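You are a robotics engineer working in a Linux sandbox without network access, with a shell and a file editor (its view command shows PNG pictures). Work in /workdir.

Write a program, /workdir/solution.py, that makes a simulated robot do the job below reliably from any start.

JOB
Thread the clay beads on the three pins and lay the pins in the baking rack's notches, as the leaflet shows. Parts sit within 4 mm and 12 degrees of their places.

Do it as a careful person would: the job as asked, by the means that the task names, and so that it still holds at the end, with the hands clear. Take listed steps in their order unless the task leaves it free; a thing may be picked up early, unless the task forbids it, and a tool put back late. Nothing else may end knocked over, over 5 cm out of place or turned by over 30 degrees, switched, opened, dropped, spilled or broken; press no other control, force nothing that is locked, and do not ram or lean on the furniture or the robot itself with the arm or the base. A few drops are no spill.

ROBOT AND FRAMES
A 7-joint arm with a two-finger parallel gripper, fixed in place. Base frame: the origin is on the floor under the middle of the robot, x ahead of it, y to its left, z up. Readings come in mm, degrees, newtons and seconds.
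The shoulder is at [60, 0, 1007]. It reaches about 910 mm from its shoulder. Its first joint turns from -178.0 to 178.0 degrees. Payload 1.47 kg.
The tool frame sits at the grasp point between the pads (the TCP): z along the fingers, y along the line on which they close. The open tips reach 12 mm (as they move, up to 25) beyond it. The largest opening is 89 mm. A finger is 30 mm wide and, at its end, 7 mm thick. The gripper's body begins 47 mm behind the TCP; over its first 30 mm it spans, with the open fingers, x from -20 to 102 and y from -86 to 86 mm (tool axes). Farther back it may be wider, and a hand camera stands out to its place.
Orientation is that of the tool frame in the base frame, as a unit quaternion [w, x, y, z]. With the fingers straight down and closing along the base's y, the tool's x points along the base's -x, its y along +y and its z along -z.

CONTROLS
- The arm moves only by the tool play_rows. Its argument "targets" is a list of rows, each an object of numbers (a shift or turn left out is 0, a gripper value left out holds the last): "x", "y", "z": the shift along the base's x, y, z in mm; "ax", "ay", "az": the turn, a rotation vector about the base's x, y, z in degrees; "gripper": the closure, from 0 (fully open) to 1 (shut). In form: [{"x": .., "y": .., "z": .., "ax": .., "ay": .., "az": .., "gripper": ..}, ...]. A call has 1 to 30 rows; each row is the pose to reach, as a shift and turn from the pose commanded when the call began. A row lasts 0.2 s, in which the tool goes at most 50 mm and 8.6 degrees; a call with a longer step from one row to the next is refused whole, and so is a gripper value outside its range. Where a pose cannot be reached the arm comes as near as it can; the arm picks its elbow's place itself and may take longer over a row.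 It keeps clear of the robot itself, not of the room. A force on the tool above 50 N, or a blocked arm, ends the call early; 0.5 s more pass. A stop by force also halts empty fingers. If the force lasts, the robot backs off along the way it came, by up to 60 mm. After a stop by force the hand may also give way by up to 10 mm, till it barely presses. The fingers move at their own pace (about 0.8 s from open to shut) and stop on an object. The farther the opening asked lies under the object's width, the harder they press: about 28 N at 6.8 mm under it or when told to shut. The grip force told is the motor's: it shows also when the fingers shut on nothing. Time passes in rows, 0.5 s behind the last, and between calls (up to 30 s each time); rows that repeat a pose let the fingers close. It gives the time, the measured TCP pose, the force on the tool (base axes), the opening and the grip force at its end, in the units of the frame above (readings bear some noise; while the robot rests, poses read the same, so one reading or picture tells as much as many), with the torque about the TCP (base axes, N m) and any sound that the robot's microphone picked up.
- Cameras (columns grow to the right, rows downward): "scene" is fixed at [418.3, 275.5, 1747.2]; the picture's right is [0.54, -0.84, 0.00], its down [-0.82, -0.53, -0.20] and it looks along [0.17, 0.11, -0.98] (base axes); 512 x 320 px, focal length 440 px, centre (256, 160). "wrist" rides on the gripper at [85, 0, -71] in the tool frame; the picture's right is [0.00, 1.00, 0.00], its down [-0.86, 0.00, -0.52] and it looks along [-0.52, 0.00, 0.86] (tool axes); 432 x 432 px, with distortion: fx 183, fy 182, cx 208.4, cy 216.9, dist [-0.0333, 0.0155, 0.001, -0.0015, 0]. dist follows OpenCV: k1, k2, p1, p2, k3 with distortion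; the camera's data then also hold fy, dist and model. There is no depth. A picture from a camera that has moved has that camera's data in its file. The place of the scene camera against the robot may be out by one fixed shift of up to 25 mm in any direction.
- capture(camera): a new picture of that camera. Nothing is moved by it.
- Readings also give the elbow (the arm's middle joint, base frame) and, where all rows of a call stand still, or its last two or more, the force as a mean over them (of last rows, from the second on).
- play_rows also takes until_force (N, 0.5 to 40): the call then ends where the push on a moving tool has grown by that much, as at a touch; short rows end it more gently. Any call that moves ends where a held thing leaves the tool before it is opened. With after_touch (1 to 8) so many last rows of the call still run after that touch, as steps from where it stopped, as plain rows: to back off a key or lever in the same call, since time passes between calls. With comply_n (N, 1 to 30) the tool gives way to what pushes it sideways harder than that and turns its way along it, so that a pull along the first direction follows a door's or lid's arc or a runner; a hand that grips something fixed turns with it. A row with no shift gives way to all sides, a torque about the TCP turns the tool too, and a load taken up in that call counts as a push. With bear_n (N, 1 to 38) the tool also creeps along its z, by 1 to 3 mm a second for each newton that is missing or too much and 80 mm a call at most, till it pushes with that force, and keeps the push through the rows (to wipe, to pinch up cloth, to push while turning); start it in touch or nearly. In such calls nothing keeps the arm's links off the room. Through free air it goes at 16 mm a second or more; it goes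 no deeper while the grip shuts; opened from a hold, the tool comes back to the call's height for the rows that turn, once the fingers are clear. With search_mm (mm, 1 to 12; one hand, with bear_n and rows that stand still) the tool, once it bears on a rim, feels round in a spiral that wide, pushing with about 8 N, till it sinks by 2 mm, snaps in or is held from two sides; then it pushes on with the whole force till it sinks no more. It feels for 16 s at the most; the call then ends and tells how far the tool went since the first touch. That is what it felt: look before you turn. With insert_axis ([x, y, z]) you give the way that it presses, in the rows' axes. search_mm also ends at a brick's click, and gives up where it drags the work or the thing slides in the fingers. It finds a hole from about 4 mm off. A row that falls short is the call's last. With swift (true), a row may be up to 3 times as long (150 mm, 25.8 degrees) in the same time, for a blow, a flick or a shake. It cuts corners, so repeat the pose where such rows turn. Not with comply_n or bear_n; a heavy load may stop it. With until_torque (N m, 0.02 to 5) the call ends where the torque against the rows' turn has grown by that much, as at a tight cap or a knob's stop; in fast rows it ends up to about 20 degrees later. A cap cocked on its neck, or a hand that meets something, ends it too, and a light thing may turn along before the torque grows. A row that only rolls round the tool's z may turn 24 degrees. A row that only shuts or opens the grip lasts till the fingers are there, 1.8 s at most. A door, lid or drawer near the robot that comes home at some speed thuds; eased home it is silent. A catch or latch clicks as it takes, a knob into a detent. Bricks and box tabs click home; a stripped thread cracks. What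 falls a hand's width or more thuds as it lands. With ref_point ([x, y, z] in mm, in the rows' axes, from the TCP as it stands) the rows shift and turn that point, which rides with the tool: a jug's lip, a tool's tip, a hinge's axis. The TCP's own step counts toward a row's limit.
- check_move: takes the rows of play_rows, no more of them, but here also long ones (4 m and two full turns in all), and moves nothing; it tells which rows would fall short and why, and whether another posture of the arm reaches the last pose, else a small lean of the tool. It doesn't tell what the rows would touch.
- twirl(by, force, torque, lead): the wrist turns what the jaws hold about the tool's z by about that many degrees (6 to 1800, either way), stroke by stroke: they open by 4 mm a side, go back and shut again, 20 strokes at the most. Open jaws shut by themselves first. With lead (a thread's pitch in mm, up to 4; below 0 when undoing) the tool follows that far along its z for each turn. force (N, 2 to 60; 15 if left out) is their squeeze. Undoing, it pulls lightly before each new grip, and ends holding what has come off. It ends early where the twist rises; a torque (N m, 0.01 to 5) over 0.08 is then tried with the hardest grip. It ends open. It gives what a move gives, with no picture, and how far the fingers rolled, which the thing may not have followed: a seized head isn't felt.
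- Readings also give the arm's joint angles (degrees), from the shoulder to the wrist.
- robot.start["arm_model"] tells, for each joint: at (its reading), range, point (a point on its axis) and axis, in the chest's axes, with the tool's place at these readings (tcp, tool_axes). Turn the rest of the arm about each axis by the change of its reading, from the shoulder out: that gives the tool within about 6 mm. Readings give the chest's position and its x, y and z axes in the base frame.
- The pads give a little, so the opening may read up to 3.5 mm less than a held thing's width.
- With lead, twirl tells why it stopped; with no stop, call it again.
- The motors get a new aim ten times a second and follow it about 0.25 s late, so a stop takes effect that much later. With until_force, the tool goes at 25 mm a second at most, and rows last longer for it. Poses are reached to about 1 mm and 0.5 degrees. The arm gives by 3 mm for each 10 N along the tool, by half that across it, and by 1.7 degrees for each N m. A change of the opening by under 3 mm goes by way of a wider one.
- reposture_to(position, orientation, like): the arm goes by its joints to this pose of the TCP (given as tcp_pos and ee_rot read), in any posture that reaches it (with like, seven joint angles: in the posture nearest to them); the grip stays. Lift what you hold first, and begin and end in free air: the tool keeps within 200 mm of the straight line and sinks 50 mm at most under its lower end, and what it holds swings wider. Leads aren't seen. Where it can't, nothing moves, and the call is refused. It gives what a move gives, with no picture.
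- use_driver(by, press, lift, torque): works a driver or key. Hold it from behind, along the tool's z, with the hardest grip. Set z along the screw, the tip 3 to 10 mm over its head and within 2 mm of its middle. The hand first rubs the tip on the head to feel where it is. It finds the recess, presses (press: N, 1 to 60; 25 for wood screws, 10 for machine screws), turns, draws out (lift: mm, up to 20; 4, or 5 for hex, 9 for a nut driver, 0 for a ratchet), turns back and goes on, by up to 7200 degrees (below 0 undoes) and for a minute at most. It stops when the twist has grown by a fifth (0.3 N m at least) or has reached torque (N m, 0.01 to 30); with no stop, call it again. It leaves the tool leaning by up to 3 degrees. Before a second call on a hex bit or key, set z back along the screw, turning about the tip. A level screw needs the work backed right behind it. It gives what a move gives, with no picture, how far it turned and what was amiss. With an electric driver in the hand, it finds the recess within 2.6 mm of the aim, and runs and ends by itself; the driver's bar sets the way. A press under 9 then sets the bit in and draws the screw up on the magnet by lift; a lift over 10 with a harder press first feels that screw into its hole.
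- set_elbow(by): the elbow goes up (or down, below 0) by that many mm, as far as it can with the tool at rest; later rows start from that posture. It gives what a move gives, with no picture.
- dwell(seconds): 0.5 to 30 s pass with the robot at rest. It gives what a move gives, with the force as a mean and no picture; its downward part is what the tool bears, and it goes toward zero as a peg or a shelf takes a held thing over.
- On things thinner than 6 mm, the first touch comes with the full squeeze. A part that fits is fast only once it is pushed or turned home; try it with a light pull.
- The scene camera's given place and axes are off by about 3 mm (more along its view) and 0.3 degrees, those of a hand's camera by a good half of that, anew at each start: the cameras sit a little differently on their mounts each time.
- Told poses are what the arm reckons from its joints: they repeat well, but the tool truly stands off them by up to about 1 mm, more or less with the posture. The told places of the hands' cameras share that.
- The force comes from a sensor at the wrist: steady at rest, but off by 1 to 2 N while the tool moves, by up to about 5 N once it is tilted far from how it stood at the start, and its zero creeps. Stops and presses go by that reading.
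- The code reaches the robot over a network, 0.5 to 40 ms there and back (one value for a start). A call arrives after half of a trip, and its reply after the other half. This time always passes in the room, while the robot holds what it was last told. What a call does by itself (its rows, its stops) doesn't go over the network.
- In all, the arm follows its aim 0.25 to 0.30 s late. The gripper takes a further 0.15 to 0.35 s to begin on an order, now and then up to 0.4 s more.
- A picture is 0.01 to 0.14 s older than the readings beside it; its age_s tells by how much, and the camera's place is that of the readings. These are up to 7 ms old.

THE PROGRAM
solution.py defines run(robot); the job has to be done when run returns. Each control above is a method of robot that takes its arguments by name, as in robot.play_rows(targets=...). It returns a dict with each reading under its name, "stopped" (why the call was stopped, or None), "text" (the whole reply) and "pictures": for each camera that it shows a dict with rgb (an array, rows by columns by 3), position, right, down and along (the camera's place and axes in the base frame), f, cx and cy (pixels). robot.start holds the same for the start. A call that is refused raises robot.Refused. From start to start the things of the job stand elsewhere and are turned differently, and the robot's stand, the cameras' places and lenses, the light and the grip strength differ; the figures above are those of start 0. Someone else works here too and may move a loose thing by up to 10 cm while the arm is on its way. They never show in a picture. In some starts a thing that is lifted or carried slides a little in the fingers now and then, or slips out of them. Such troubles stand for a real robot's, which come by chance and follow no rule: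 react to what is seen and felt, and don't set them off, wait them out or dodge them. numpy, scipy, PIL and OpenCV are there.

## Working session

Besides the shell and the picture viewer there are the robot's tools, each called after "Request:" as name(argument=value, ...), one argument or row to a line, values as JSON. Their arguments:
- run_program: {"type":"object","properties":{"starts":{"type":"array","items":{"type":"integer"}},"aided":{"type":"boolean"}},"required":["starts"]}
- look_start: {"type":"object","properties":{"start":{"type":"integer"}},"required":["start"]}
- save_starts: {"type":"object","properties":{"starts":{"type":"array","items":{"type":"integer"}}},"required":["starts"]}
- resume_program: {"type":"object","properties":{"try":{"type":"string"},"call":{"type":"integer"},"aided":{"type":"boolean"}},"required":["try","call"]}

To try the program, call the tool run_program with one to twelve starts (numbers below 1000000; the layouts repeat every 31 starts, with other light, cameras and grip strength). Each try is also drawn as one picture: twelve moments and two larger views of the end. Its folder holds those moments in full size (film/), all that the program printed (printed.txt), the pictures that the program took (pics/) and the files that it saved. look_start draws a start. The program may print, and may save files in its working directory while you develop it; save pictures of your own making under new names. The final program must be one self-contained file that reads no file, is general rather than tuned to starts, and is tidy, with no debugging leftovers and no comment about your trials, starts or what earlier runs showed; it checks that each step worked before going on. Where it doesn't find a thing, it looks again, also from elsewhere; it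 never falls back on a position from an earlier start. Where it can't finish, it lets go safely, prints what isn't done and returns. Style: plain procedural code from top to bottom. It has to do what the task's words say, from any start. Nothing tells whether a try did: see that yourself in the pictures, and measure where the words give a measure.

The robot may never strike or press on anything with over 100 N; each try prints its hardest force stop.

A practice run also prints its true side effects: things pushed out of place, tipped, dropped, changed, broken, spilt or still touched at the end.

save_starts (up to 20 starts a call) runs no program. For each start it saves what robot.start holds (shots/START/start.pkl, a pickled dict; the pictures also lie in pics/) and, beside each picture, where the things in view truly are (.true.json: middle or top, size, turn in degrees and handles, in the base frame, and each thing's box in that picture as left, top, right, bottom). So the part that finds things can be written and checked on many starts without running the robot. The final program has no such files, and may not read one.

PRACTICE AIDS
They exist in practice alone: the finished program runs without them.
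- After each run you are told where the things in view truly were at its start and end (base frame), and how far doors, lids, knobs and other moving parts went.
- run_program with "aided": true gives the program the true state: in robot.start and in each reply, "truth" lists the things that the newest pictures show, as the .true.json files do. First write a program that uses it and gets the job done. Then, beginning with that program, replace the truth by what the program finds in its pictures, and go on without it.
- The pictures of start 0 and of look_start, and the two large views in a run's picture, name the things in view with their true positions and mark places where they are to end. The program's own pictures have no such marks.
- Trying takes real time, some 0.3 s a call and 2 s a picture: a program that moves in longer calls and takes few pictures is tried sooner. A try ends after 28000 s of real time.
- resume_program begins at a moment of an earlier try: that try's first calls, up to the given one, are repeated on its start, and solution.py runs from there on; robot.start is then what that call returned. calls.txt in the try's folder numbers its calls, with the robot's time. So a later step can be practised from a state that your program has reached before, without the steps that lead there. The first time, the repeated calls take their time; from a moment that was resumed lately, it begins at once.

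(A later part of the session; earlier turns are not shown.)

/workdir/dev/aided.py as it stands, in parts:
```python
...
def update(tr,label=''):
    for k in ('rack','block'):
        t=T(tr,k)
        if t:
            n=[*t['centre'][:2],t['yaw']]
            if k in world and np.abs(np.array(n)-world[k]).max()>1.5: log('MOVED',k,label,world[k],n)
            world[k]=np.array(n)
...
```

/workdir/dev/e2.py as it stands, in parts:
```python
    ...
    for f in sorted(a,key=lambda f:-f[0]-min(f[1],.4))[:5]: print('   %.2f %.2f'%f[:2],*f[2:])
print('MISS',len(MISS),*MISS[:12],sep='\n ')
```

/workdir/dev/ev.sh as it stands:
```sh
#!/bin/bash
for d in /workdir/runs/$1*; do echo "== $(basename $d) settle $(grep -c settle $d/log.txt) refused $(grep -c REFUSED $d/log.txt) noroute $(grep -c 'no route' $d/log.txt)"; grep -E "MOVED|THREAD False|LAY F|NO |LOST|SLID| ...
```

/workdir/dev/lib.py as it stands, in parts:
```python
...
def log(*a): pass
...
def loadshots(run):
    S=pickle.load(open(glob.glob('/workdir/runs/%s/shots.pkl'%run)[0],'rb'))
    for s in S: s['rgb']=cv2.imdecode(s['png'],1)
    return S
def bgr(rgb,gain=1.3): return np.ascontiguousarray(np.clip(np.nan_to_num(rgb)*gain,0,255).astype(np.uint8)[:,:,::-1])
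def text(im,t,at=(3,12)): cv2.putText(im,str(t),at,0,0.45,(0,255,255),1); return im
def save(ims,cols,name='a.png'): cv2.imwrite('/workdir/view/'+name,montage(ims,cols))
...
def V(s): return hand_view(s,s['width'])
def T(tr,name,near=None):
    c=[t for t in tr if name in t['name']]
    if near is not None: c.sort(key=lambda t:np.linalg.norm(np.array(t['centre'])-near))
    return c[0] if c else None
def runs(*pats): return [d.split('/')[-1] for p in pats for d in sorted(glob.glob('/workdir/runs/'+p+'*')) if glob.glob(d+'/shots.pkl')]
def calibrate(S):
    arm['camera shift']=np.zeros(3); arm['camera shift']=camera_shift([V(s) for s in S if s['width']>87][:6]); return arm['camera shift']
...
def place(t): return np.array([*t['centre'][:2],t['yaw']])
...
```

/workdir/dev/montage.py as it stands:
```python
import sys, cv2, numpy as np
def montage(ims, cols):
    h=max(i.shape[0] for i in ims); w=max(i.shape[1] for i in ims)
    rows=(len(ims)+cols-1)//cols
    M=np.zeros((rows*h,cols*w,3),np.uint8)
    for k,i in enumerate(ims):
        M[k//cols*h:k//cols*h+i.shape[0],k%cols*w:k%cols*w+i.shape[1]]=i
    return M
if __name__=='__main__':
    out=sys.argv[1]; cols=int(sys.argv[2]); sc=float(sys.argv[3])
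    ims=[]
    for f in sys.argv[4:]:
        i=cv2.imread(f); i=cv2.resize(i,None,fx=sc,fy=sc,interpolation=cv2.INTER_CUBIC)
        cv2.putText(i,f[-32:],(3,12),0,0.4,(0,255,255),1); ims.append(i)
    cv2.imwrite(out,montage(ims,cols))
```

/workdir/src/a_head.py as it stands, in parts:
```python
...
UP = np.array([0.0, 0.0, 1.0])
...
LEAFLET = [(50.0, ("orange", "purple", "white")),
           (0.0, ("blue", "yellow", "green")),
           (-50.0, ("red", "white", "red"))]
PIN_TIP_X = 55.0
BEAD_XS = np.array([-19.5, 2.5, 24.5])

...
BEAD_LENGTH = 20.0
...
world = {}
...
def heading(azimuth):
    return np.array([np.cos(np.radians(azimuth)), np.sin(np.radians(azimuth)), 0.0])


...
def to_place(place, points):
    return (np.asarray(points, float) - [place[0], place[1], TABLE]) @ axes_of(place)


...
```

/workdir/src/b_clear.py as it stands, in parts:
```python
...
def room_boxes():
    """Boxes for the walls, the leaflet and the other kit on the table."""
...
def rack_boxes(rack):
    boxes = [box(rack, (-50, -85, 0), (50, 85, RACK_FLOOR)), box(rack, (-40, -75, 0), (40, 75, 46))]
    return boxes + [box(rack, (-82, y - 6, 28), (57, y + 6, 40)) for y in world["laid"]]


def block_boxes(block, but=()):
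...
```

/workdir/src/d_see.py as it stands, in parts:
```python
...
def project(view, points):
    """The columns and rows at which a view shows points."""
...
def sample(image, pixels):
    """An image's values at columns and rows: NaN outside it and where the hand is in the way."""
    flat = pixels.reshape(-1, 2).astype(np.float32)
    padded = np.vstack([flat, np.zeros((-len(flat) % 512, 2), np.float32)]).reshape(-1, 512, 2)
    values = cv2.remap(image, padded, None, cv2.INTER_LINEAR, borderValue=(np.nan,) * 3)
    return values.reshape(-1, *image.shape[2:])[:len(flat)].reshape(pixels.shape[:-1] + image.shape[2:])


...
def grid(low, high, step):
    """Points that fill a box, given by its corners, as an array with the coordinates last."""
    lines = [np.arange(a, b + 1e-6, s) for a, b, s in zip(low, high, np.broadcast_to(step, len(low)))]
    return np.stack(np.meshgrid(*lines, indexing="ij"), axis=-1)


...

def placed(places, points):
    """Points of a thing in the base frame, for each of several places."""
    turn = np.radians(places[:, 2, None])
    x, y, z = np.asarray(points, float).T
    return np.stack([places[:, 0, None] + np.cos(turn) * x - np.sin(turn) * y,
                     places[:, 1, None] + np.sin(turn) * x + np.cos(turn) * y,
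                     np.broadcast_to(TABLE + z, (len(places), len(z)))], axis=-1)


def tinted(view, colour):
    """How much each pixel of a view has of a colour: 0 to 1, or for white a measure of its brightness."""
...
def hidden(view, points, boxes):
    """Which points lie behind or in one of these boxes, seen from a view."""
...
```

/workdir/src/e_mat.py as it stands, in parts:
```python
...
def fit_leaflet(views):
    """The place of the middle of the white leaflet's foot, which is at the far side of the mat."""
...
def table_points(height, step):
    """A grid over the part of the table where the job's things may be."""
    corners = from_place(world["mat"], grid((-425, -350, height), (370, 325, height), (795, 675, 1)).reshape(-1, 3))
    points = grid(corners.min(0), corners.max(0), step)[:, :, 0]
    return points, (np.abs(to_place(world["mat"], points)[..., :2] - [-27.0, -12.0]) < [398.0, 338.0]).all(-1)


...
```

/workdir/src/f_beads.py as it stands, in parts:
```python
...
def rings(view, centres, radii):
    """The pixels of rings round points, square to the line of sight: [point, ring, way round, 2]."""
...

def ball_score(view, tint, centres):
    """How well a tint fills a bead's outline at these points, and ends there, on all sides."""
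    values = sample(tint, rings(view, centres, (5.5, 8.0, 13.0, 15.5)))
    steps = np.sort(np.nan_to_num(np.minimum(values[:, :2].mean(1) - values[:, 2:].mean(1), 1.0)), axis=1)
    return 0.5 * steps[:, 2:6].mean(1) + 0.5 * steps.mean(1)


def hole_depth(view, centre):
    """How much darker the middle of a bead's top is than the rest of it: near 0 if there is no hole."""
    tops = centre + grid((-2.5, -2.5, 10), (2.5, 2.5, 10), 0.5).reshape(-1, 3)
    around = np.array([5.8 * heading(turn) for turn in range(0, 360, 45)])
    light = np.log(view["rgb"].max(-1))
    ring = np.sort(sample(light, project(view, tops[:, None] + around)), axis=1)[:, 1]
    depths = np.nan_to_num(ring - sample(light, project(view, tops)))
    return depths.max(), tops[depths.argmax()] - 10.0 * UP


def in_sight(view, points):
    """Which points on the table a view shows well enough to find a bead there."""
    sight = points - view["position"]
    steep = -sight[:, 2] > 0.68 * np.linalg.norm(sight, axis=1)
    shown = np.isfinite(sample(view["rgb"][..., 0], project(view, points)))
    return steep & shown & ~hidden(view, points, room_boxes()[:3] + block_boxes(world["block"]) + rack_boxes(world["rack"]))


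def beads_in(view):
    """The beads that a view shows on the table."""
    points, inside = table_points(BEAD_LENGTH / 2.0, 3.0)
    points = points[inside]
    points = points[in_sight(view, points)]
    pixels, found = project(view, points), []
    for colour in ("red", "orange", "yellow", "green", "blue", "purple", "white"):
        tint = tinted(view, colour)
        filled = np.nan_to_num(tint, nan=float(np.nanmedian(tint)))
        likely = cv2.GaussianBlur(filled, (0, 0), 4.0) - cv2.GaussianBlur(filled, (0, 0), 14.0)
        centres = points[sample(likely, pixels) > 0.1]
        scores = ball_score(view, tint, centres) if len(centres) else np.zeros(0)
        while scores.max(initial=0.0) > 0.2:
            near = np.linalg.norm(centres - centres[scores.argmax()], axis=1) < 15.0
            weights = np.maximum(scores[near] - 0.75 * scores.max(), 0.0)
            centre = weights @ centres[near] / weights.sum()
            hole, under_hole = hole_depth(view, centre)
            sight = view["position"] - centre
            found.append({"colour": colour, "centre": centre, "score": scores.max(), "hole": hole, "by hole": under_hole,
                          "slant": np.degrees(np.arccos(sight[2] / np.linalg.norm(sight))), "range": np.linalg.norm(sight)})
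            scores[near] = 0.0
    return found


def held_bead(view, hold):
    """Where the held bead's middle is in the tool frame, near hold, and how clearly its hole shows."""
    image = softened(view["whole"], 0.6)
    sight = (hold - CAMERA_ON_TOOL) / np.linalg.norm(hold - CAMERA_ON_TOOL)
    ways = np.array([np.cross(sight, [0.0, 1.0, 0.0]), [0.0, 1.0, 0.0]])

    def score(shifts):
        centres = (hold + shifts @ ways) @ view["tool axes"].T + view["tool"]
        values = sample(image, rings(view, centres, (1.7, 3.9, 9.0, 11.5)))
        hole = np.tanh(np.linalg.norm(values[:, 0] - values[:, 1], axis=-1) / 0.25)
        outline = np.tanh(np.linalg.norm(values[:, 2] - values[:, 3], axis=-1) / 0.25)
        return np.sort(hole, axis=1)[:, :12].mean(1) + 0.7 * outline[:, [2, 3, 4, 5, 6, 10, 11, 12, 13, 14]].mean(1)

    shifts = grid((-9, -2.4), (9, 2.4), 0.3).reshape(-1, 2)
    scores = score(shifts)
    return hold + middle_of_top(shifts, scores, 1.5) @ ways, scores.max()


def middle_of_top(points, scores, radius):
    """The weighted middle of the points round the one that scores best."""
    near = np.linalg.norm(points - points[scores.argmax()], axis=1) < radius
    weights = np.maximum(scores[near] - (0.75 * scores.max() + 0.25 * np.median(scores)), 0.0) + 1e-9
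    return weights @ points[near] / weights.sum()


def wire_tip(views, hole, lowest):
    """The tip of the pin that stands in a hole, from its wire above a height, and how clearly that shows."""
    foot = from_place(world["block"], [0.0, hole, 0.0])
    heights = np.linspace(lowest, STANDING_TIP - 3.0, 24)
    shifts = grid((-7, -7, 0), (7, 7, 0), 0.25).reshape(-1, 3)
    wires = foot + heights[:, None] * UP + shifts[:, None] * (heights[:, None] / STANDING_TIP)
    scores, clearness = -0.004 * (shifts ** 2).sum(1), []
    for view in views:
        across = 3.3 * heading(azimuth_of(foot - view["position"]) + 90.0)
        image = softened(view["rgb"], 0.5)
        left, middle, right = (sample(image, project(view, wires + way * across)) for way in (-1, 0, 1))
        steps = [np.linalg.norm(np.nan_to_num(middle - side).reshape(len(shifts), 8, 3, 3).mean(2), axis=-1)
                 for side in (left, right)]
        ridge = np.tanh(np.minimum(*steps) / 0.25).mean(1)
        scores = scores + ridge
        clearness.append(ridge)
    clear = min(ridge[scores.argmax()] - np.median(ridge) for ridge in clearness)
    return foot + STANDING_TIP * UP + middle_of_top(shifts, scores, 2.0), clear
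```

View /workdir/view/a.png

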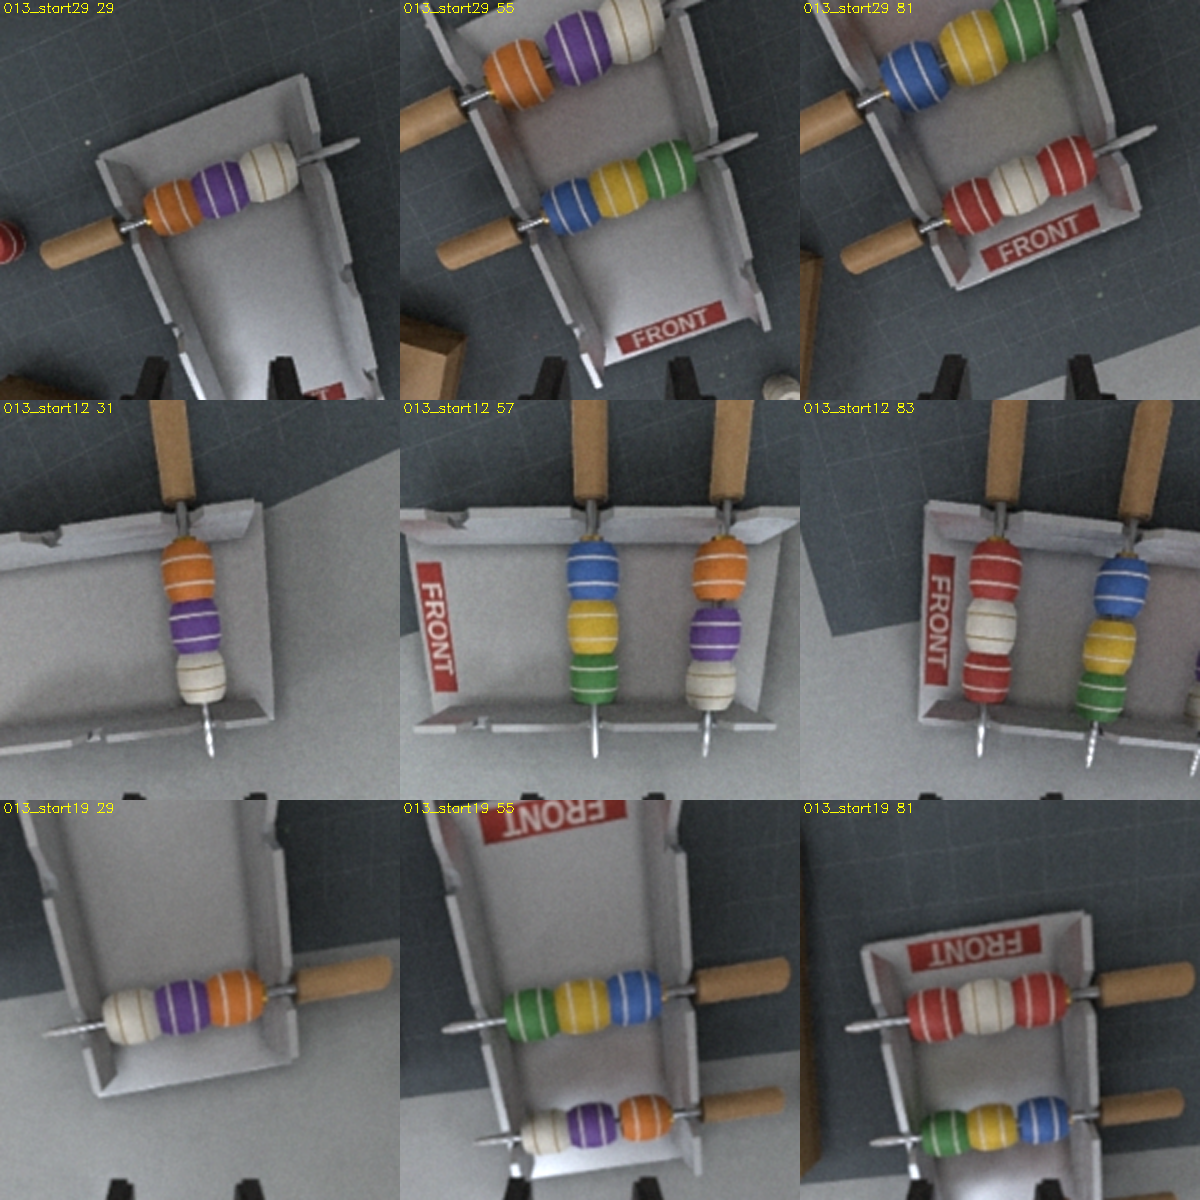

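```bash
cd /workdir && dev/ev.sh 013 200; grep -n -B6 -A8 "SHORT" runs/013_start19/log.txt | cut -c1-220 | head -50; python dev/e2.py 013 011
```

```text
== 013_start12 settle 1 refused 1 noroute 0
38 SLID [-11.3, 0.0, 17.7] {'name': 'orange clay bead', 'centre': [583.0, -80.0, 910.0], 'size': [21.0, 20.0, 20.0], 'yaw': -13.0, 'tilt': 2, 'foot_top_z': [900.0, 921.0]}
56 MISSED
58 MOVED bead missed [438.0, -298.0, 750.0] {'name': 'purple clay bead', 'centre': [479.0, -363.0, 750.0], 'size': [21.0, 20.0, 20.0], 'yaw': 116.0, 'tilt': 0, 'foot_top_z': [740.0, 760.0]}
129 HELD over [-69.0, -0.4, 26.8] 90 [492.0, -174.0, 818.0] 3.6
214 SLID [-10.9, 0.0, 16.8] {'name': 'green clay bead', 'centre': [633.0, -80.0, 912.0], 'size': [21.0, 20.0, 20.0], 'yaw': -118.0, 'tilt': 4, 'foot_top_z': [901.0, 922.0]}
243 HELD over [-68.2, -0.0, 31.3] 90 [505.0, -126.0, 819.0] 3.6
357 HELD over [-69.8, 0.3, 26.6] 90 [519.0, -78.0, 819.0] 3.6
== 013_start19 settle 5 refused 7 noroute 4
39 SLID [-7.5, 0.0, 18.0] {'name': 'orange clay bead', 'centre': [427.0, 64.0, 913.0], 'size': [21.0, 20.0, 20.0], 'yaw': 78.0, 'tilt': 2, 'foot_top_z': [903.0, 923.0]}
66 SLID [-10.9, 0.0, 17.4] {'name': 'purple clay bead', 'centre': [425.0, 65.0, 911.0], 'size': [21.0, 20.0, 20.0], 'yaw': -138.0, 'tilt': 4, 'foot_top_z': [900.0, 922.0]}
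130 HELD over [-68.6, -0.1, 26.3] 89 [451.0, -67.0, 818.0] 3.6
218 SHORT [574.5, -219.2, 980.0, -23.1, 45.0, 0.0] [-42.1, -81.9, 0.2, -8.6, 0.0, 0.7] [-20.0, -2.0, -11.0, 139.0, 7.0, -3.0, -7.0] [-11.5, -24.4, 0.3] 19.6 
258 HELD over [-67.1, -0.3, 30.9] 90 [501.0, -65.0, 819.0] 3.6
380 HELD over [-69.1, 0.3, 27.1] 89 [551.0, -64.0, 818.0] 3.6
== 013_start22 settle 3 refused 6 noroute 1
94 MOVED rack rack [599.0, -37.0, 90.0] [584.0, -103.0, 86.0]
114 HELD over [-68.2, 0.1, 31.8] 90 [533.0, -112.0, 819.0] 3.6
151 SLID [-9.8, 0.0, 17.4] {'name': 'blue clay bead', 'centre': [535.0, 64.0, 912.0], 'size': [21.0, 20.0, 20.0], 'yaw': 113.0, 'tilt': 3, 'foot_top_z': [901.0, 922.0]}
233 HELD over [-69.2, -0.0, 26.7] 90 [583.0, -115.0, 818.0] 3.6
350 HELD over [-68.9, -0.3, 28.8] 88 [633.0, -118.0, 817.0] 3.6
== 013_start23 settle 1 refused 4 noroute 0
38 SLID [-10.2, 0.0, 17.5] {'name': 'orange clay bead', 'centre': [509.0, 59.0, 911.0], 'size': [21.0, 20.0, 20.0], 'yaw': -179.0, 'tilt': 4, 'foot_top_z': [900.0, 921.0]}
89 SLID [-10.6, 0.0, 17.7] {'name': 'white clay bead', 'centre': [509.0, 59.0, 911.0], 'size': [21.0, 20.0, 20.0], 'yaw': -110.0, 'tilt': 2, 'foot_top_z': [900.0, 921.0]}
118 HELD over [-69.3, -0.3, 26.0] 90 [439.0, -216.0, 819.0] 3.6
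232 HELD over [-68.6, 0.4, 26.5] 90 [421.0, -263.0, 819.0] 3.6
254 MOVED bead hover red [613.0, -106.0, 750.0] {'name': 'red clay bead', 'centre': [649.0, -82.0, 750.0], 'size': [21.0, 20.0, 20.0], 'yaw': 79.0, 'tilt': 0, 'foot_top_z': [740.0, 760.0]}
254 MOVED target [613.0, -106.0, 750.0] {'name': 'red clay bead', 'centre': [649.0, -82.0, 750.0], 'size': [21.0, 20.0, 20.0], 'yaw': 79.0, 'tilt': 0, 'foot_top_z': [740.0, 760.0]}
256 MOVED bead hover red [649.0, -82.0, 750.0] {'name': 'red clay bead', 'centre': [671.0, -68.0, 750.0], 'size': [21.0, 20.0, 20.0], 'yaw': 75.0, 'tilt': 0, 'foot_top_z': [740.0, 760.0]}
256 MOVED target [649.0, -82.0, 750.0] {'name': 'red clay bead', 'centre': [671.0, -68.0, 750.0], 'size': [21.0, 20.0, 20.0], 'yaw': 75.0, 'tilt': 0, 'foot_top_z': [740.0, 760.0]}
294 SLID [-11.3, 0.0, 17.1] {'name': 'white clay bead', 'centre': [606.0, 42.0, 911.0], 'size': [21.0, 20.0, 20.0], 'yaw': 110.0, 'tilt': 2, 'foot_top_z': [901.0, 922.0]}
303 NO GRASP
== 013_start29 settle 3 refused 5 noroute 1
121 HELD over [-68.0, 0.0, 32.0] 89 [722.0, -223.0, 819.0] 3.6
245 HELD over [-69.4, -0.0, 26.6] 90 [672.0, -222.0, 819.0] 3.6
362 HELD over [-69.4, 0.0, 26.2] 90 [623.0, -222.0, 820.0] 3.6
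== 013_start4 settle 3 refused 8 noroute 4
125 HELD over [-69.1, -1.9, 21.3] 90 [640.0, -165.0, 820.0] 3.6
268-213 grip 0 19.6 28.4 [0.7, 0.0, 1.0]
269-214 at [574.5, -219.2, 820.3, -23.1, 45.0, 0.0] [0.1, 0.1, 0.7, 0.1, 0.1, 0.0] [-22.0, 24.0, -1.0, 141.0, -1.0, -30.0, 1.0] [0.8, 0.2, 0.6] 19.6 
270-214 shot 44 lifted green
271-214 HELD lifted [-9.5, -1.1, 20.2] 0 [582.0, -221.0, 800.0] 19.6
272-214 leg [-23.0, -2.0, -0.0, 140.0, 0.0, -3.0, -0.0]
273-217 settle [-3.1, -5.6, -0.9, -0.7, -0.1, 0.5]
274:218 SHORT [574.5, -219.2, 980.0, -23.1, 45.0, 0.0] [-42.1, -81.9, 0.2, -8.6, 0.0, 0.7] [-20.0, -2.0, -11.0, 139.0, 7.0, -3.0, -7.0] [-11.5, -24.4, 0.3] 19.6 
275-218 leg [31.0, -7.0, 1.0, 133.0, -58.0, 48.0, 103.0]
276-218 REFUSED [523.3, 143.7, 980.0, -33.1, 45.0, 0.0] it found no way there; nothing moved
277-218 leg [5.0, -5.0, -5.0, 136.0, -25.0, 23.0, 48.0]
278-220 settle [-0.4, 2.2, -1.6, 0.3, 0.2, -0.1]
279-222 at [570.3, -13.7, 944.8, -25.7, 28.6, 3.5] [0.1, 1.1, -0.7, 0.1, 0.3, 0.1] [4.0, -5.0, -4.0, 137.0, -26.0, 22.0, 48.0] [0.5, -0.1, 0.4] 19.6 
280-222 leg [31.0, -7.0, 1.0, 133.0, -58.0, 48.0, 103.0]
281-224 at [523.3, 143.7, 980.0, -33.1, 45.0, 0.0] [0.5, -1.0, 0.1, -0.2, -0.2, 0.0] [29.0, -8.0, 2.0, 134.0, -58.0, 48.0, 102.0] [0.8, 0.0, 0.5] 19.6 
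282-224 leg [30.0, -3.0, 0.0, 136.0, -65.0, 44.0, 111.0]
time 0.5882541019665567
red 134 score [0.23 0.26 0.61 0.86] hole [0.23 0.25 0.42 0.99] err [1.38 3.27 6.27] byhole [1.19 2.39 4.01]
orange 55 score [0.23 0.27 0.51 0.81] hole [0.27 0.29 0.37 0.97] err [1.67 4.09 5.14] byhole [0.99 2.52 4.64]
yellow 61 score [0.2  0.26 0.42 0.81] hole [-0.15 -0.09  0.33  1.  ] err [1.68 4.49 7.73] byhole [0.96 2.36 9.45]
green 67 score [0.22 0.23 0.27 0.84] hole [0.   0.   0.61 1.36] err [2.39 3.86 5.98] byhole [1.27 3.28 7.97]
blue 73 score [0.2  0.28 0.54 0.63] hole [0.08 0.23 0.53 0.96] err [2.15 4.52 5.88] byhole [1.19 2.62 4.82]
purple 61 score [0.23 0.41 0.77 0.87] hole [0.   0.33 0.51 1.04] err [1.85 2.98 3.8 ] byhole [1.05 2.43 3.91]
white 134 score [0.22 0.26 0.77 1.  ] hole [-0.16 -0.14  0.08  1.04] err [3.17 5.91 7.66] byhole [ 1.54  3.38 10.7 ]
FP white 1374
   1.00 0.08 start0 57 [-45.  25.] ['white']
   0.81 0.10 start29 3 [-56. -21.] []
   0.71 0.17 start19 2 [-43.  88.] []
   0.71 0.16 start29 5 [159. -94.] []
   0.70 0.17 start23 31 [ 157. -119.] []
FP blue 2
   0.21 0.00 start4 3 [-148.  -16.] ['blue']
   0.23 -0.04 start12 1 [-147. -161.] ['blue']
FP green 1
   0.23 -0.01 start12 11 [ -66. -158.] ['green']
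FP red 66
   0.53 0.36 start29 5 [ 221. -114.] []
   0.24 1.27 start23 57 [18. 57.] ['red']
   0.39 0.17 start29 1 [-56.  44.] []
   0.38 0.18 start29 63 [-80.  28.] []
   0.37 0.18 start29 17 [-80.  31.] []
MISS
 5
 ('start12', 65, 'white', array([206., 263.]))
 ('start19', 3, 'white', array([212., 275.]))
 ('start4', 2, 'white', array([254., 278.]))
 ('start4', 17, 'white', array([208., 264.]))
 ('start0', 57, 'white', array([ 37., 239.]))
```

```bash
cd /workdir && cat > dev/e6.py <<'E'
exec(open('/workdir/dev/lib.py').read())
import time
rows=[];crops=[]
for r in runs(*sys.argv[1:]):
    S=loadshots(r); d=calibrate(S)
    world.clear(); world.update(S[5]['world']); leaf=fit_leaflet([V(s) for s in S[:5]])
    for i,s in enumerate(S):
        if not s['label'].split()[0] in('rest','survey','hover','rack','missed'): continue
        world.update(s['world']); world['leaflet']=leaf
        for k in('rack','block'):
            t=T(s['truth'],k); world[k]=place(t) if t else s['world'].get(k,S[5]['world'][k])
        v=V(s)
        points, inside = table_points(10.0, 2.0); points=points[inside]; points=points[in_sight(v,points)]
        tint=tinted(v,'white'); filled=np.nan_to_num(tint,nan=float(np.nanmedian(tint)))
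        spot=cv2.GaussianBlur(filled,(0,0),3.0)-cv2.GaussianBlur(filled,(0,0),1.0)
        val=sample(spot,project(v,points+10*UP)); c=points[val>0.15]
        if not len(c): continue
        around=np.array([5.8*heading(t) for t in range(0,360,45)])
        ring=np.sort(sample(tint,project(v,(c+10*UP)[:,None]+around)),axis=1)
        sc=np.nan_to_num(ring[:,1]-sample(tint,project(v,c+10*UP)))
        B=[t for t in s['truth'] if 'white clay bead' in t['name'] and t['centre'][2]<752]
        while sc.max()>0.3:
            k=sc.argmax(); p=c[k]; sc[np.linalg.norm(c-p,axis=1)<10]=0
            hole,q=hole_depth(v,p)
            ringv=np.sort(sample(tint,project(v,q+10*UP+around)))
            outer=np.nanmedian(sample(tint,rings(v,q[None],(13,15.5))))
            sat=np.median(sample(v['hsv'],project(v,q+10*UP+around))[:,1])
            ball=ball_score(v,tint,q[None])[0]
            m=[t for t in B if np.linalg.norm(q-t['centre'])<8]
            for t in m: t['hit']=1
            rows.append((len(m)>0,hole,ringv[1]-outer,ball,sat,ringv[-2]-ringv[1],np.linalg.norm(q-v['position']),np.linalg.norm(q-m[0]['centre']) if m else 0))
            px=project(v,q).astype(int); crops.append((r[4:],i,cv2.copyMakeBorder(bgr(v['whole']),30,30,30,30,0)[px[1]:px[1]+60,px[0]:px[0]+60]))
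        for t in B:
            c=np.array([t['centre']])
            if 'hit' not in t and in_sight(v,c)[0] and np.isfinite(sample(v['rgb'],rings(v,c,(13,)))).all(): print('MISS',r,i,project(v,c)[0].round(),np.linalg.norm(c-v['position']).round())
pickle.dump((np.array(rows),crops),open('/workdir/view/e6.pkl','wb'))
R=np.array(rows); np.set_printoptions(precision=2)
tp=R[:,0]>0
print('TP',tp.sum()); print(np.percentile(R[tp,1:],[0,2,10,50,90,100],axis=0))
print('FP',(~tp).sum()); print(np.percentile(R[~tp,1:],[0,50,90,98,100],axis=0))
ok=(R[:,1]>0.25)&(R[:,2]>0.1)&(R[:,4]<0.3)
print('accepted',(ok&tp).sum(),(ok&~tp).sum()); print(R[ok&~tp][:30]); print(R[~ok&tp])
E
python dev/e6.py 013 011
```

```text
MISS 013_start19 0 [290. 194.] 440.0
MISS 013_start19 0 [256. 220.] 430.0
MISS 013_start4 0 [213. 233.] 430.0
MISS 013_start4 0 [338. 171.] 488.0
MISS 011_start19 0 [279. 190.] 430.0
MISS 011_start19 0 [246. 217.] 424.0
MISS 011_start22 0 [274. 118.] 434.0
MISS 011_start4 0 [214. 233.] 429.0
MISS 011_start4 0 [340. 173.] 492.0
MISS 011_start6 0 [271. 163.] 425.0
TP 124
[[  0.37   0.74  -0.3    0.04    nan 176.11   0.  ]
 [  0.63   1.22  -0.03   0.04    nan 179.42   0.15]
 [  0.91   1.41   0.38   0.05    nan 183.75   0.51]
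 [  1.43   3.04   0.93   0.07    nan 313.06   1.17]
 [  2.67   3.38   1.     0.08    nan 416.43   2.18]
 [  3.85   3.68   1.     0.09    nan 518.94   3.64]]
FP 5137
[[ -0.52  -6.25  -2.96    nan    nan 176.19   0.  ]
 [  0.18  -0.6   -0.37    nan    nan 313.64   0.  ]
 [  0.5    0.01  -0.01    nan    nan 428.59   0.  ]
 [  1.68   0.7    0.17    nan    nan 496.75   0.  ]
 [  3.58   3.13   0.99    nan    nan 591.9    0.  ]]
accepted 124 45
[[  0.     0.27   0.31   0.2    0.04   0.22 329.13   0.  ]
 [  0.     0.64   0.26  -0.79   0.06    nan 434.15   0.  ]
 [  0.     0.53   0.32  -0.22   0.01   0.35 216.49   0.  ]
 [  0.     0.51   0.3   -0.3    0.01   0.44 215.66   0.  ]
 [  0.     0.33   0.59   0.08   0.02    nan 363.52   0.  ]
 [  0.     0.61   0.68  -0.06   0.02    nan 189.56   0.  ]
 [  0.     0.94   0.15  -0.7    0.04    nan 187.62   0.  ]
 [  0.     0.26   0.1   -0.05   0.11    nan 188.51   0.  ]
 [  0.     0.57   0.18  -0.07   0.12    nan 190.52   0.  ]
 [  0.     0.26   0.75   0.33   0.01   0.23 304.56   0.  ]
 [  0.     0.66   2.4    0.23   0.05    nan 372.56   0.  ]
 [  0.     1.05   2.43   0.03   0.07    nan 251.1    0.  ]
 [  0.     0.38   0.26   0.01   0.01   0.37 410.95   0.  ]
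 [  0.     0.63   1.05  -0.79   0.07    nan 378.81   0.  ]
 [  0.     0.4    1.77  -0.39   0.01    nan 252.59   0.  ]
 [  0.     0.25   0.41   0.14   0.03   0.52 210.99   0.  ]
 [  0.     0.45   0.13   0.11   0.11   0.65 338.68   0.  ]
 [  0.     0.43   0.39  -0.46   0.05    nan 360.98   0.  ]
 [  0.     0.29   0.49  -0.04   0.02   0.31 229.87   0.  ]
 [  0.     0.26   0.7    0.08   0.02   0.28 247.33   0.  ]
 [  0.     0.26   0.37  -0.34   0.01   0.68 196.54   0.  ]
 [  0.     0.35   1.18  -0.44   0.04   0.6  257.13   0.  ]
 [  0.     0.28   0.65   0.09   0.02   0.45 222.79   0.  ]
 [  0.     0.35   0.73  -0.09   0.01    nan 210.39   0.  ]
 [  0.     0.31   0.2   -0.08   0.09   0.54 212.29   0.  ]
 [  0.     0.31   0.41   0.14   0.02   0.46 306.86   0.  ]
 [  0.     0.39   2.56   0.07   0.01    nan 202.71   0.  ]
 [  0.     0.86   0.76  -0.29   0.06    nan 196.51   0.  ]
 [  0.     0.42   2.49   0.12   0.02   0.29 236.02   0.  ]
 [  0.     0.51   1.02   0.1    0.01   0.5  243.55   0.  ]]
[]
```

```bash
cd /workdir && python - <<'E'
import re
p='src/f_beads.py'; s=open(p).read()
old=s[s.index('def hole_depth'):s.index('def in_sight')]
new='''def on_top(view, image, centres):
    """Nearly the least value that an image has on the top faces of upright beads at these points."""
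    ring = np.array([5.8 * heading(turn) for turn in range(0, 360, 45)]) + UP * BEAD_LENGTH / 2.0
    values = sample(image, project(view, centres[:, None] + ring))
    return np.sort(values, axis=1)[:, 1] + 0.0 * values.sum(1)


def top_score(view, tint, centres):
    """How much more of a tint the top of a bead at these points has than nearly all that is round it."""
    around = np.sort(np.nan_to_num(sample(tint, rings(view, centres, (15.0,)))[:, 0], nan=-9.0), axis=1)[:, -3]
    return np.nan_to_num(np.minimum(0.6 * (on_top(view, tint, centres) - around), 0.6))


def hole_depth(view, centre):
    """How much darker a bead's hole is than its top, near 0 if none shows, and the bead's middle under it."""
    centres = centre + grid((-3.5, -3.5, 0), (3.5, 3.5, 0), 0.5).reshape(-1, 3)
    light = np.log(view["rgb"].max(-1))
    holes = sample(light, project(view, centres + UP * BEAD_LENGTH / 2.0))
    depths = np.nan_to_num(on_top(view, light, centres) - holes)
    return depths.max(), middle_of_top(centres, depths, 2.5)


'''
s=s.replace(old,new)
s=s.replace('''        centres = points[sample(likely, pixels) > 0.1]
        scores = ball_score(view, tint, centres) if len(centres) else np.zeros(0)
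''','''        centres = points[np.fmax(sample(likely, pixels), sample(likely, tops)) > 0.1]
        if len(centres) == 0:
            continue
        scores = ball_score(view, tint, centres)
        if colour == "white":
            scores = np.maximum(scores, top_score(view, tint, centres))
''')
s=s.replace('''    pixels, found = project(view, points), []''','''    pixels, tops, found = project(view, points), project(view, points + UP * BEAD_LENGTH / 2.0), []''')
s=s.replace("while scores.max(initial=0.0) > 0.2:","while scores.max() > 0.3:")
open(p,'w').write(s)
E
sed -i "s/print('MISS',len/acc=lambda f:f[0]>0.35 and f[1]>0.3\nprint('accepted TP',{k:'%d\/%d'%(sum(map(acc,a)),len(a)) for k,a in TP.items()},'FP',[(k,*f) for k,a in FP.items() for f in a if acc(f)])\nprint('MISS',len/" dev/e2.py; python dev/e2.py 013 011
```

```text
time 0.3773898545064424
red 128 score [0.34 0.41 0.69 0.86] hole [0.   0.23 0.43 1.01] err [1.36 3.17 6.27] byhole [1.21 2.45 4.12]
orange 53 score [0.34 0.46 0.71 0.81] hole [0.3  0.34 0.42 0.99] err [1.67 4.1  5.14] byhole [0.89 2.12 4.51]
yellow 59 score [0.36 0.38 0.49 0.82] hole [0.   0.03 0.32 1.01] err [1.63 3.92 7.73] byhole [0.87 2.42 5.42]
green 59 score [0.41 0.48 0.78 0.86] hole [0.   0.58 0.67 1.36] err [2.17 3.8  5.98] byhole [1.05 2.84 6.36]
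blue 70 score [0.3  0.45 0.56 0.64] hole [0.   0.23 0.55 0.99] err [2.13 4.35 5.59] byhole [0.96 2.   3.54]
purple 60 score [0.35 0.66 0.79 0.87] hole [0.   0.33 0.52 1.04] err [1.82 2.98 3.8 ] byhole [0.9  2.29 6.19]
white 134 score [0.33 0.59 0.79 1.  ] hole [-0.08  0.03  0.46  1.23] err [3.   5.79 7.48] byhole [1.27 2.27 9.  ]
FP white 403
   1.00 0.14 start0 57 [-45.  25.] ['white']
   0.71 0.27 start19 2 [-43.  88.] []
   0.60 0.36 start4 11 [ 16. -85.] []
   0.70 0.25 start23 31 [ 157. -119.] []
   0.57 0.38 start4 11 [  18. -112.] []
FP red 36
   0.53 0.36 start29 5 [ 221. -114.] []
   0.42 0.21 start0 1 [-160.   98.] []
   0.37 0.23 start29 17 [-80.  31.] []
   0.38 0.19 start29 63 [-80.  28.] []
   0.39 0.17 start29 1 [-56.  44.] []
accepted TP {'red': '121/128', 'orange': '52/53', 'yellow': '53/59', 'green': '58/59', 'blue': '67/70', 'purple': '59/60', 'white': '124/134'} FP [('white', np.float32(0.56611), np.float32(0.375777), 'start4', 11, array([  18., -112.]), []), ('white', np.float32(0.59799755), np.float32(0.36236262), 'start4', 11, array([ 16., -85.]), []), ('red', np.float32(0.53018415), np.float32(0.3572235), 'start29', 5, array([ 221., -114.]), [])]
MISS
 4
 ('start12', 65, 'white', array([206., 263.]))
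 ('start19', 3, 'white', array([212., 275.]))
 ('start4', 2, 'white', array([254., 278.]))
 ('start0', 57, 'white', array([ 37., 239.]))
```

```bash
cd /workdir && cat > dev/v2.py <<'E'
exec(open('/workdir/dev/lib.py').read())
np.set_printoptions(precision=2)
ims=[]
for r,i in (('013_start12',65),('013_start19',3),('013_start4',2),('011_start4',11),('013_start4',11),('013_start29',5)):
    S=loadshots(r); calibrate(S); world.clear(); world.update(S[5]['world']); leaf=fit_leaflet([V(s) for s in S[:5]])
    s=S[i]; world.update(s['world']); world['leaflet']=leaf
    for k in('rack','block'):
        t=T(s['truth'],k); world[k]=place(t) if t else s['world'].get(k,S[5]['world'][k])
    v=V(s); im=bgr(v['whole']); tint=tinted(v,'white')
    filled=np.nan_to_num(tint,nan=float(np.nanmedian(tint))); likely=cv2.GaussianBlur(filled,(0,0),4.0)-cv2.GaussianBlur(filled,(0,0),14.0)
    for f in beads_in(v):
        if f['hole']>0.3: cv2.circle(im,tuple(project(v,f['centre']).astype(int).tolist()),16,(0,255,0),1)
    for t in s['truth']:
        if 'white clay' in t['name'] and t['centre'][2]<752:
            c=np.array([t['centre']]); print(r,i,project(v,c),ball_score(v,tint,c),top_score(v,tint,c),sample(likely,project(v,c+10*UP)),hole_depth(v,c[0]))
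    ims.append(text(im,r+' %d'%i))
save(ims,3)
E
python dev/v2.py
```

```text
013_start12 65 [[206.16 262.87]] [1.] [0.6] [-0.42] (np.float32(2.7760963), array([ 538.29, -535.33,  750.  ]))
013_start19 3 [[241.95 241.59]] [0.81] [0.6] [0.59] (np.float32(0.9880185), array([ 491.35, -255.89,  750.  ]))
013_start19 3 [[211.82 275.15]] [-0.25] [0.13] [0.37] (np.float32(0.58004284), array([ 445.47, -175.56,  750.  ]))
013_start4 2 [[254.02 278.17]] [-0.2] [0.28] [0.13] (np.float32(0.3712802), array([ 414.31, -131.53,  750.  ]))
013_start4 2 [[413.24 242.65]] [0.22] [0.4] [0.51] (np.float32(0.3393402), array([ 460.83, -431.14,  750.  ]))
011_start4 11 [[-133.16  709.43]] [0.] [0.] [nan] (np.float32(0.0), array([ 411.39, -133.61,  750.  ]))
011_start4 11 [[275.21 356.75]] [0.] [0.] [0.] (np.float32(0.0), array([ 458.39, -434.61,  750.  ]))
013_start4 11 [[-139.11  711.99]] [0.] [0.] [nan] (np.float32(0.0), array([ 411.39, -133.61,  750.  ]))
013_start4 11 [[274.89 358.06]] [0.] [0.] [0.] (np.float32(0.0), array([ 458.39, -434.61,  750.  ]))
013_start29 5 [[ 32.36 456.01]] [0.] [0.] [nan] (np.float32(0.0), array([ 540.39, -209.61,  750.  ]))
013_start29 5 [[131.27 466.62]] [0.] [0.] [nan] (np.float32(0.0), array([ 534.39, -284.61,  750.  ]))
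```

View /workdir/view/a.png

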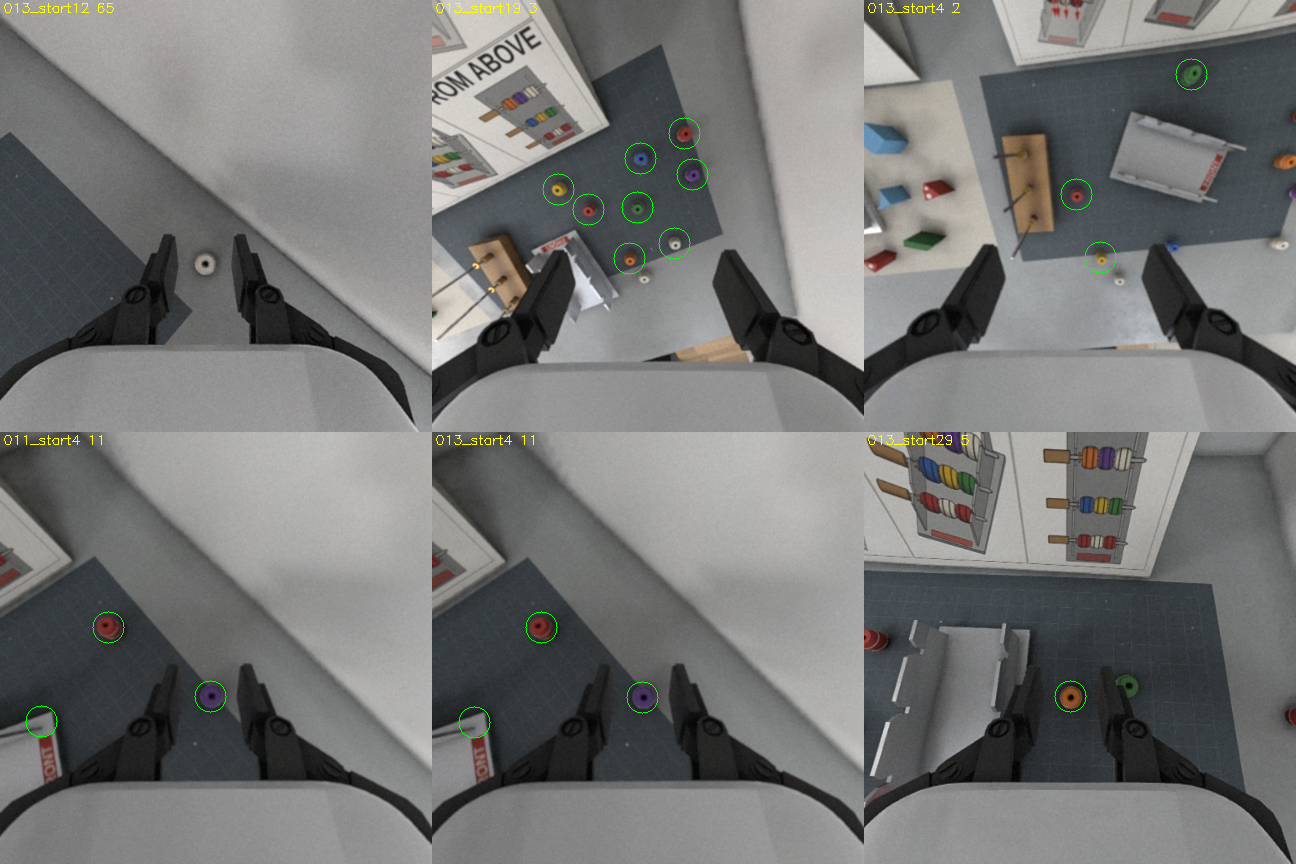

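```bash
cd /workdir && python - <<'E'
p='src/f_beads.py'; s=open(p).read()
old=s[s.index('def ball_score'):s.index('def held_bead')]
new='''def ball_score(values):
    """How well a tint fills a bead's outline and ends there, from its values on two rings inside and two outside."""
    steps = np.sort(np.nan_to_num(np.minimum(values[:, :2].mean(1) - values[:, 2:].mean(1), 1.0)), axis=1)
    return 0.5 * steps[:, 2:6].mean(1) + 0.5 * steps.mean(1)


def on_top(view, image, centres):
    """Nearly the least value that an image has on the top faces of upright beads at these points."""
    ring = np.array([5.8 * heading(turn) for turn in range(0, 360, 45)]) + UP * BEAD_LENGTH / 2.0
    values = sample(image, project(view, centres[:, None] + ring))
    return np.where(np.isfinite(values).all(1), np.sort(values, axis=1)[:, 1], np.nan)


def hole_depth(view, centre):
    """How much darker a bead's hole is than its top, near 0 if none shows, and the bead's middle under it."""
    centres = centre + grid((-3.5, -3.5, 0), (3.5, 3.5, 0), 0.5).reshape(-1, 3)
    light = np.log(view["rgb"].max(-1))
    holes = sample(light, project(view, centres + UP * BEAD_LENGTH / 2.0))
    depths = np.nan_to_num(on_top(view, light, centres) - holes)
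    return depths.max(), middle_of_top(centres, depths, 2.5)


def in_sight(view, points):
    """Which points on the table a view shows well enough to find a bead there."""
    sight = points - view["position"]
    steep = -sight[:, 2] > 0.68 * np.linalg.norm(sight, axis=1)
    shown = np.isfinite(sample(view["rgb"][..., 0], project(view, points)))
    boxes = room_boxes()[:3] + block_boxes(world["block"]) + rack_boxes(world["rack"])
    return steep & shown & ~hidden(view, points, [(middle, axes, half + 4.0) for middle, axes, half in boxes])


def beads_in(view):
    """The beads that a view shows on the table. One that shows no hole may lie on its side, or be no bead."""
    points, inside = table_points(BEAD_LENGTH / 2.0, 3.0)
    points = points[inside]
    points = points[in_sight(view, points)]
    pixels, found = rings(view, points, (5.5, 8.0, 13.0, 15.5)), []
    for colour in BEAD_COLOURS if len(points) else ():
        tint = tinted(view, colour)
        values = sample(tint, pixels)
        scores = ball_score(values)
        if colour == "white":
            around = np.sort(np.nan_to_num(values[:, 3], nan=-9.0), axis=1)[:, -3]
            scores = np.fmax(scores, np.minimum(on_top(view, tint, points) - around, 0.5))
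        while scores.max() > 0.35:
            score, centre = scores.max(), middle_of_top(points, scores, 12.0)
            hole, under_hole = hole_depth(view, centre)
            upright = hole > 0.3
            if upright or score > 0.55:
                found.append({"colour": colour, "centre": under_hole if upright else centre, "upright": upright,
                              "sureness": score + min(hole, 1.0), "range": np.linalg.norm(view["position"] - centre)})
            scores[np.linalg.norm(points - centre, axis=1) < 16.0] = -1.0
    return found


'''
s=s.replace(old,new)
old=s[s.index('def middle_of_top'):s.index('def wire_tip')]
s=s.replace(old,'')
open(p,'w').write(s)
p='src/d_see.py'; s=open(p).read()
s=s.replace('def placed(', '''def middle_of_top(points, scores, radius):
    """The weighted middle of the points round the one that scores best."""
    near = np.linalg.norm(points - points[scores.argmax()], axis=1) < radius
    floor = 0.75 * scores.max() + 0.25 * max(np.median(scores), min(scores.max(), 0.0))
    weights = np.maximum(scores[near] - floor, 0.0) + 1e-9
    return weights @ points[near] / weights.sum()


def placed(''')
open(p,'w').write(s)
p='src/a_head.py'; s=open(p).read()
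s=s.replace('PIN_TIP_X = 55.0\n','BEAD_COLOURS = sorted({colour for _, colours in LEAFLET for colour in colours})\nPIN_TIP_X = 55.0\n')
open(p,'w').write(s)
E
cat > dev/e2.py <<'E'
exec(open('/workdir/dev/lib.py').read())
import time
TP={};FP=[];MISS=[];tt=[]
for r in runs(*sys.argv[1:]):
    S=loadshots(r); d=calibrate(S)
    world.clear(); world.update(S[5]['world']); leaf=fit_leaflet([V(s) for s in S[:5]])
    for i,s in enumerate(S):
        if not s['label'].split()[0] in('rest','survey','hover','rack','missed'): continue
        world.update(s['world']); world['leaflet']=leaf
        for k in('rack','block'):
            t=T(s['truth'],k); world[k]=place(t) if t else s['world'].get(k,S[5]['world'][k])
        v=V(s); t0=time.time(); F=beads_in(v); tt.append(time.time()-t0)
        B=[t for t in s['truth'] if 'clay bead' in t['name'] and t['centre'][2]<752]
        for f in F:
            m=[t for t in B if f['colour'] in t['name'] and np.linalg.norm(f['centre']-t['centre'])<9]
            if m: TP.setdefault(f['colour'],[]).append((f['sureness'],f['upright'],np.linalg.norm(f['centre']-m[0]['centre']))); m[0]['hit']=1
            else: FP.append((f['colour'],round(float(f['sureness']),2),bool(f['upright']),r,i,to_place(world['mat'],f['centre'])[:2].round(),[t['name'].split()[0] for t in B if np.linalg.norm(f['centre']-t['centre'])<20]))
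        for t in B:
            c=np.array([t['centre']])
            if 'hit' not in t and in_sight(v,c)[0] and np.isfinite(sample(v['rgb'],rings(v,c,(13,)))).all(): MISS.append((r,i,t['name'].split()[0],project(v,c)[0].round(),np.linalg.norm(c-v['position']).round()))
np.set_printoptions(precision=2)
print('time',np.mean(tt))
for k,a in TP.items():
    a=np.array(a); print(k,len(a),'upright',a[:,1].sum(),'sure',np.percentile(a[:,0],[0,2,10,50]),'err',np.percentile(a[:,2],[50,90,100]))
print('FP',len(FP),*sorted(FP,key=lambda f:-f[1])[:25],sep='\n ')
print('MISS',len(MISS),*MISS[:22],sep='\n ')
E
python dev/e2.py 013 011
```

```text
time 0.2970410710886905
blue 69 upright 67.0 sure [0.82 0.86 1.17 1.56] err [0.95 1.91 3.65]
green 58 upright 58.0 sure [1.34 1.36 1.44 1.85] err [1.04 2.59 5.86]
orange 49 upright 49.0 sure [0.92 1.08 1.13 1.78] err [0.86 2.18 4.51]
purple 59 upright 59.0 sure [1.14 1.17 1.36 1.82] err [0.88 2.24 3.35]
red 119 upright 113.0 sure [0.99 1.05 1.19 1.8 ] err [1.25 2.34 4.19]
white 132 upright 122.0 sure [0.78 0.99 1.34 2.  ] err [1.27 2.38 8.68]
yellow 55 upright 53.0 sure [0.98 1.   1.37 1.79] err [0.83 1.67 3.01]
FP
 108
 ('white', 1.64, True, '013_start4', 43, array([118., -42.]), ['green'])
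 ('white', 1.62, True, '013_start29', 43, array([  28., -140.]), ['green'])
 ('white', 1.6, True, '013_start19', 11, array([ -24., -228.]), ['purple'])
 ('white', 1.59, True, '013_start4', 2, array([118., -41.]), ['green'])
 ('white', 1.56, True, '013_start19', 43, array([ -40., -126.]), ['green'])
 ('white', 1.54, True, '011_start22', 13, array([  55., -105.]), ['purple'])
 ('white', 1.54, True, '011_start6', 13, array([-22., 159.]), ['purple'])
 ('white', 1.52, True, '013_start29', 3, array([  27., -140.]), ['green'])
 ('white', 1.51, True, '013_start12', 45, array([ -57., -163.]), ['green'])
 ('white', 1.51, True, '013_start22', 3, array([  60., -127.]), ['purple'])
 ('white', 1.5, True, '011_start0', 1, array([-5., -3.]), ['green'])
 ('white', 1.5, True, '011_start0', 2, array([-4., -3.]), ['green'])
 ('white', 1.5, True, '011_start19', 5, array([  22., -181.]), ['green'])
 ('white', 1.49, True, '013_start19', 4, array([ -25., -228.]), ['purple'])
 ('white', 1.49, True, '013_start23', 1, array([-65., 115.]), ['green'])
 ('white', 1.49, True, '013_start29', 3, array([ 14., -87.]), ['orange'])
 ('white', 1.48, True, '011_start22', 11, array([  61., -174.]), ['purple'])
 ('white', 1.47, True, '013_start23', 11, array([-45., -79.]), ['purple'])
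 ('white', 1.47, True, '011_start22', 12, array([  55., -105.]), ['purple'])
 ('white', 1.46, True, '013_start22', 43, array([   9., -235.]), ['green'])
 ('white', 1.46, True, '013_start29', 0, array([  34., -146.]), ['green'])
 ('white', 1.46, True, '011_start29', 0, array([  52., -128.]), ['green'])
 ('white', 1.45, True, '013_start12', 4, array([ -57., -163.]), ['green'])
 ('white', 1.45, True, '013_start19', 4, array([ -41., -126.]), ['green'])
 ('white', 1.43, True, '013_start4', 3, array([119., -42.]), ['green'])
MISS
 2
 ('013_start4', 2, 'white', array([254., 278.]), np.float64(394.0))
 ('011_start0', 57, 'white', array([ 37., 239.]), np.float64(251.0))
```

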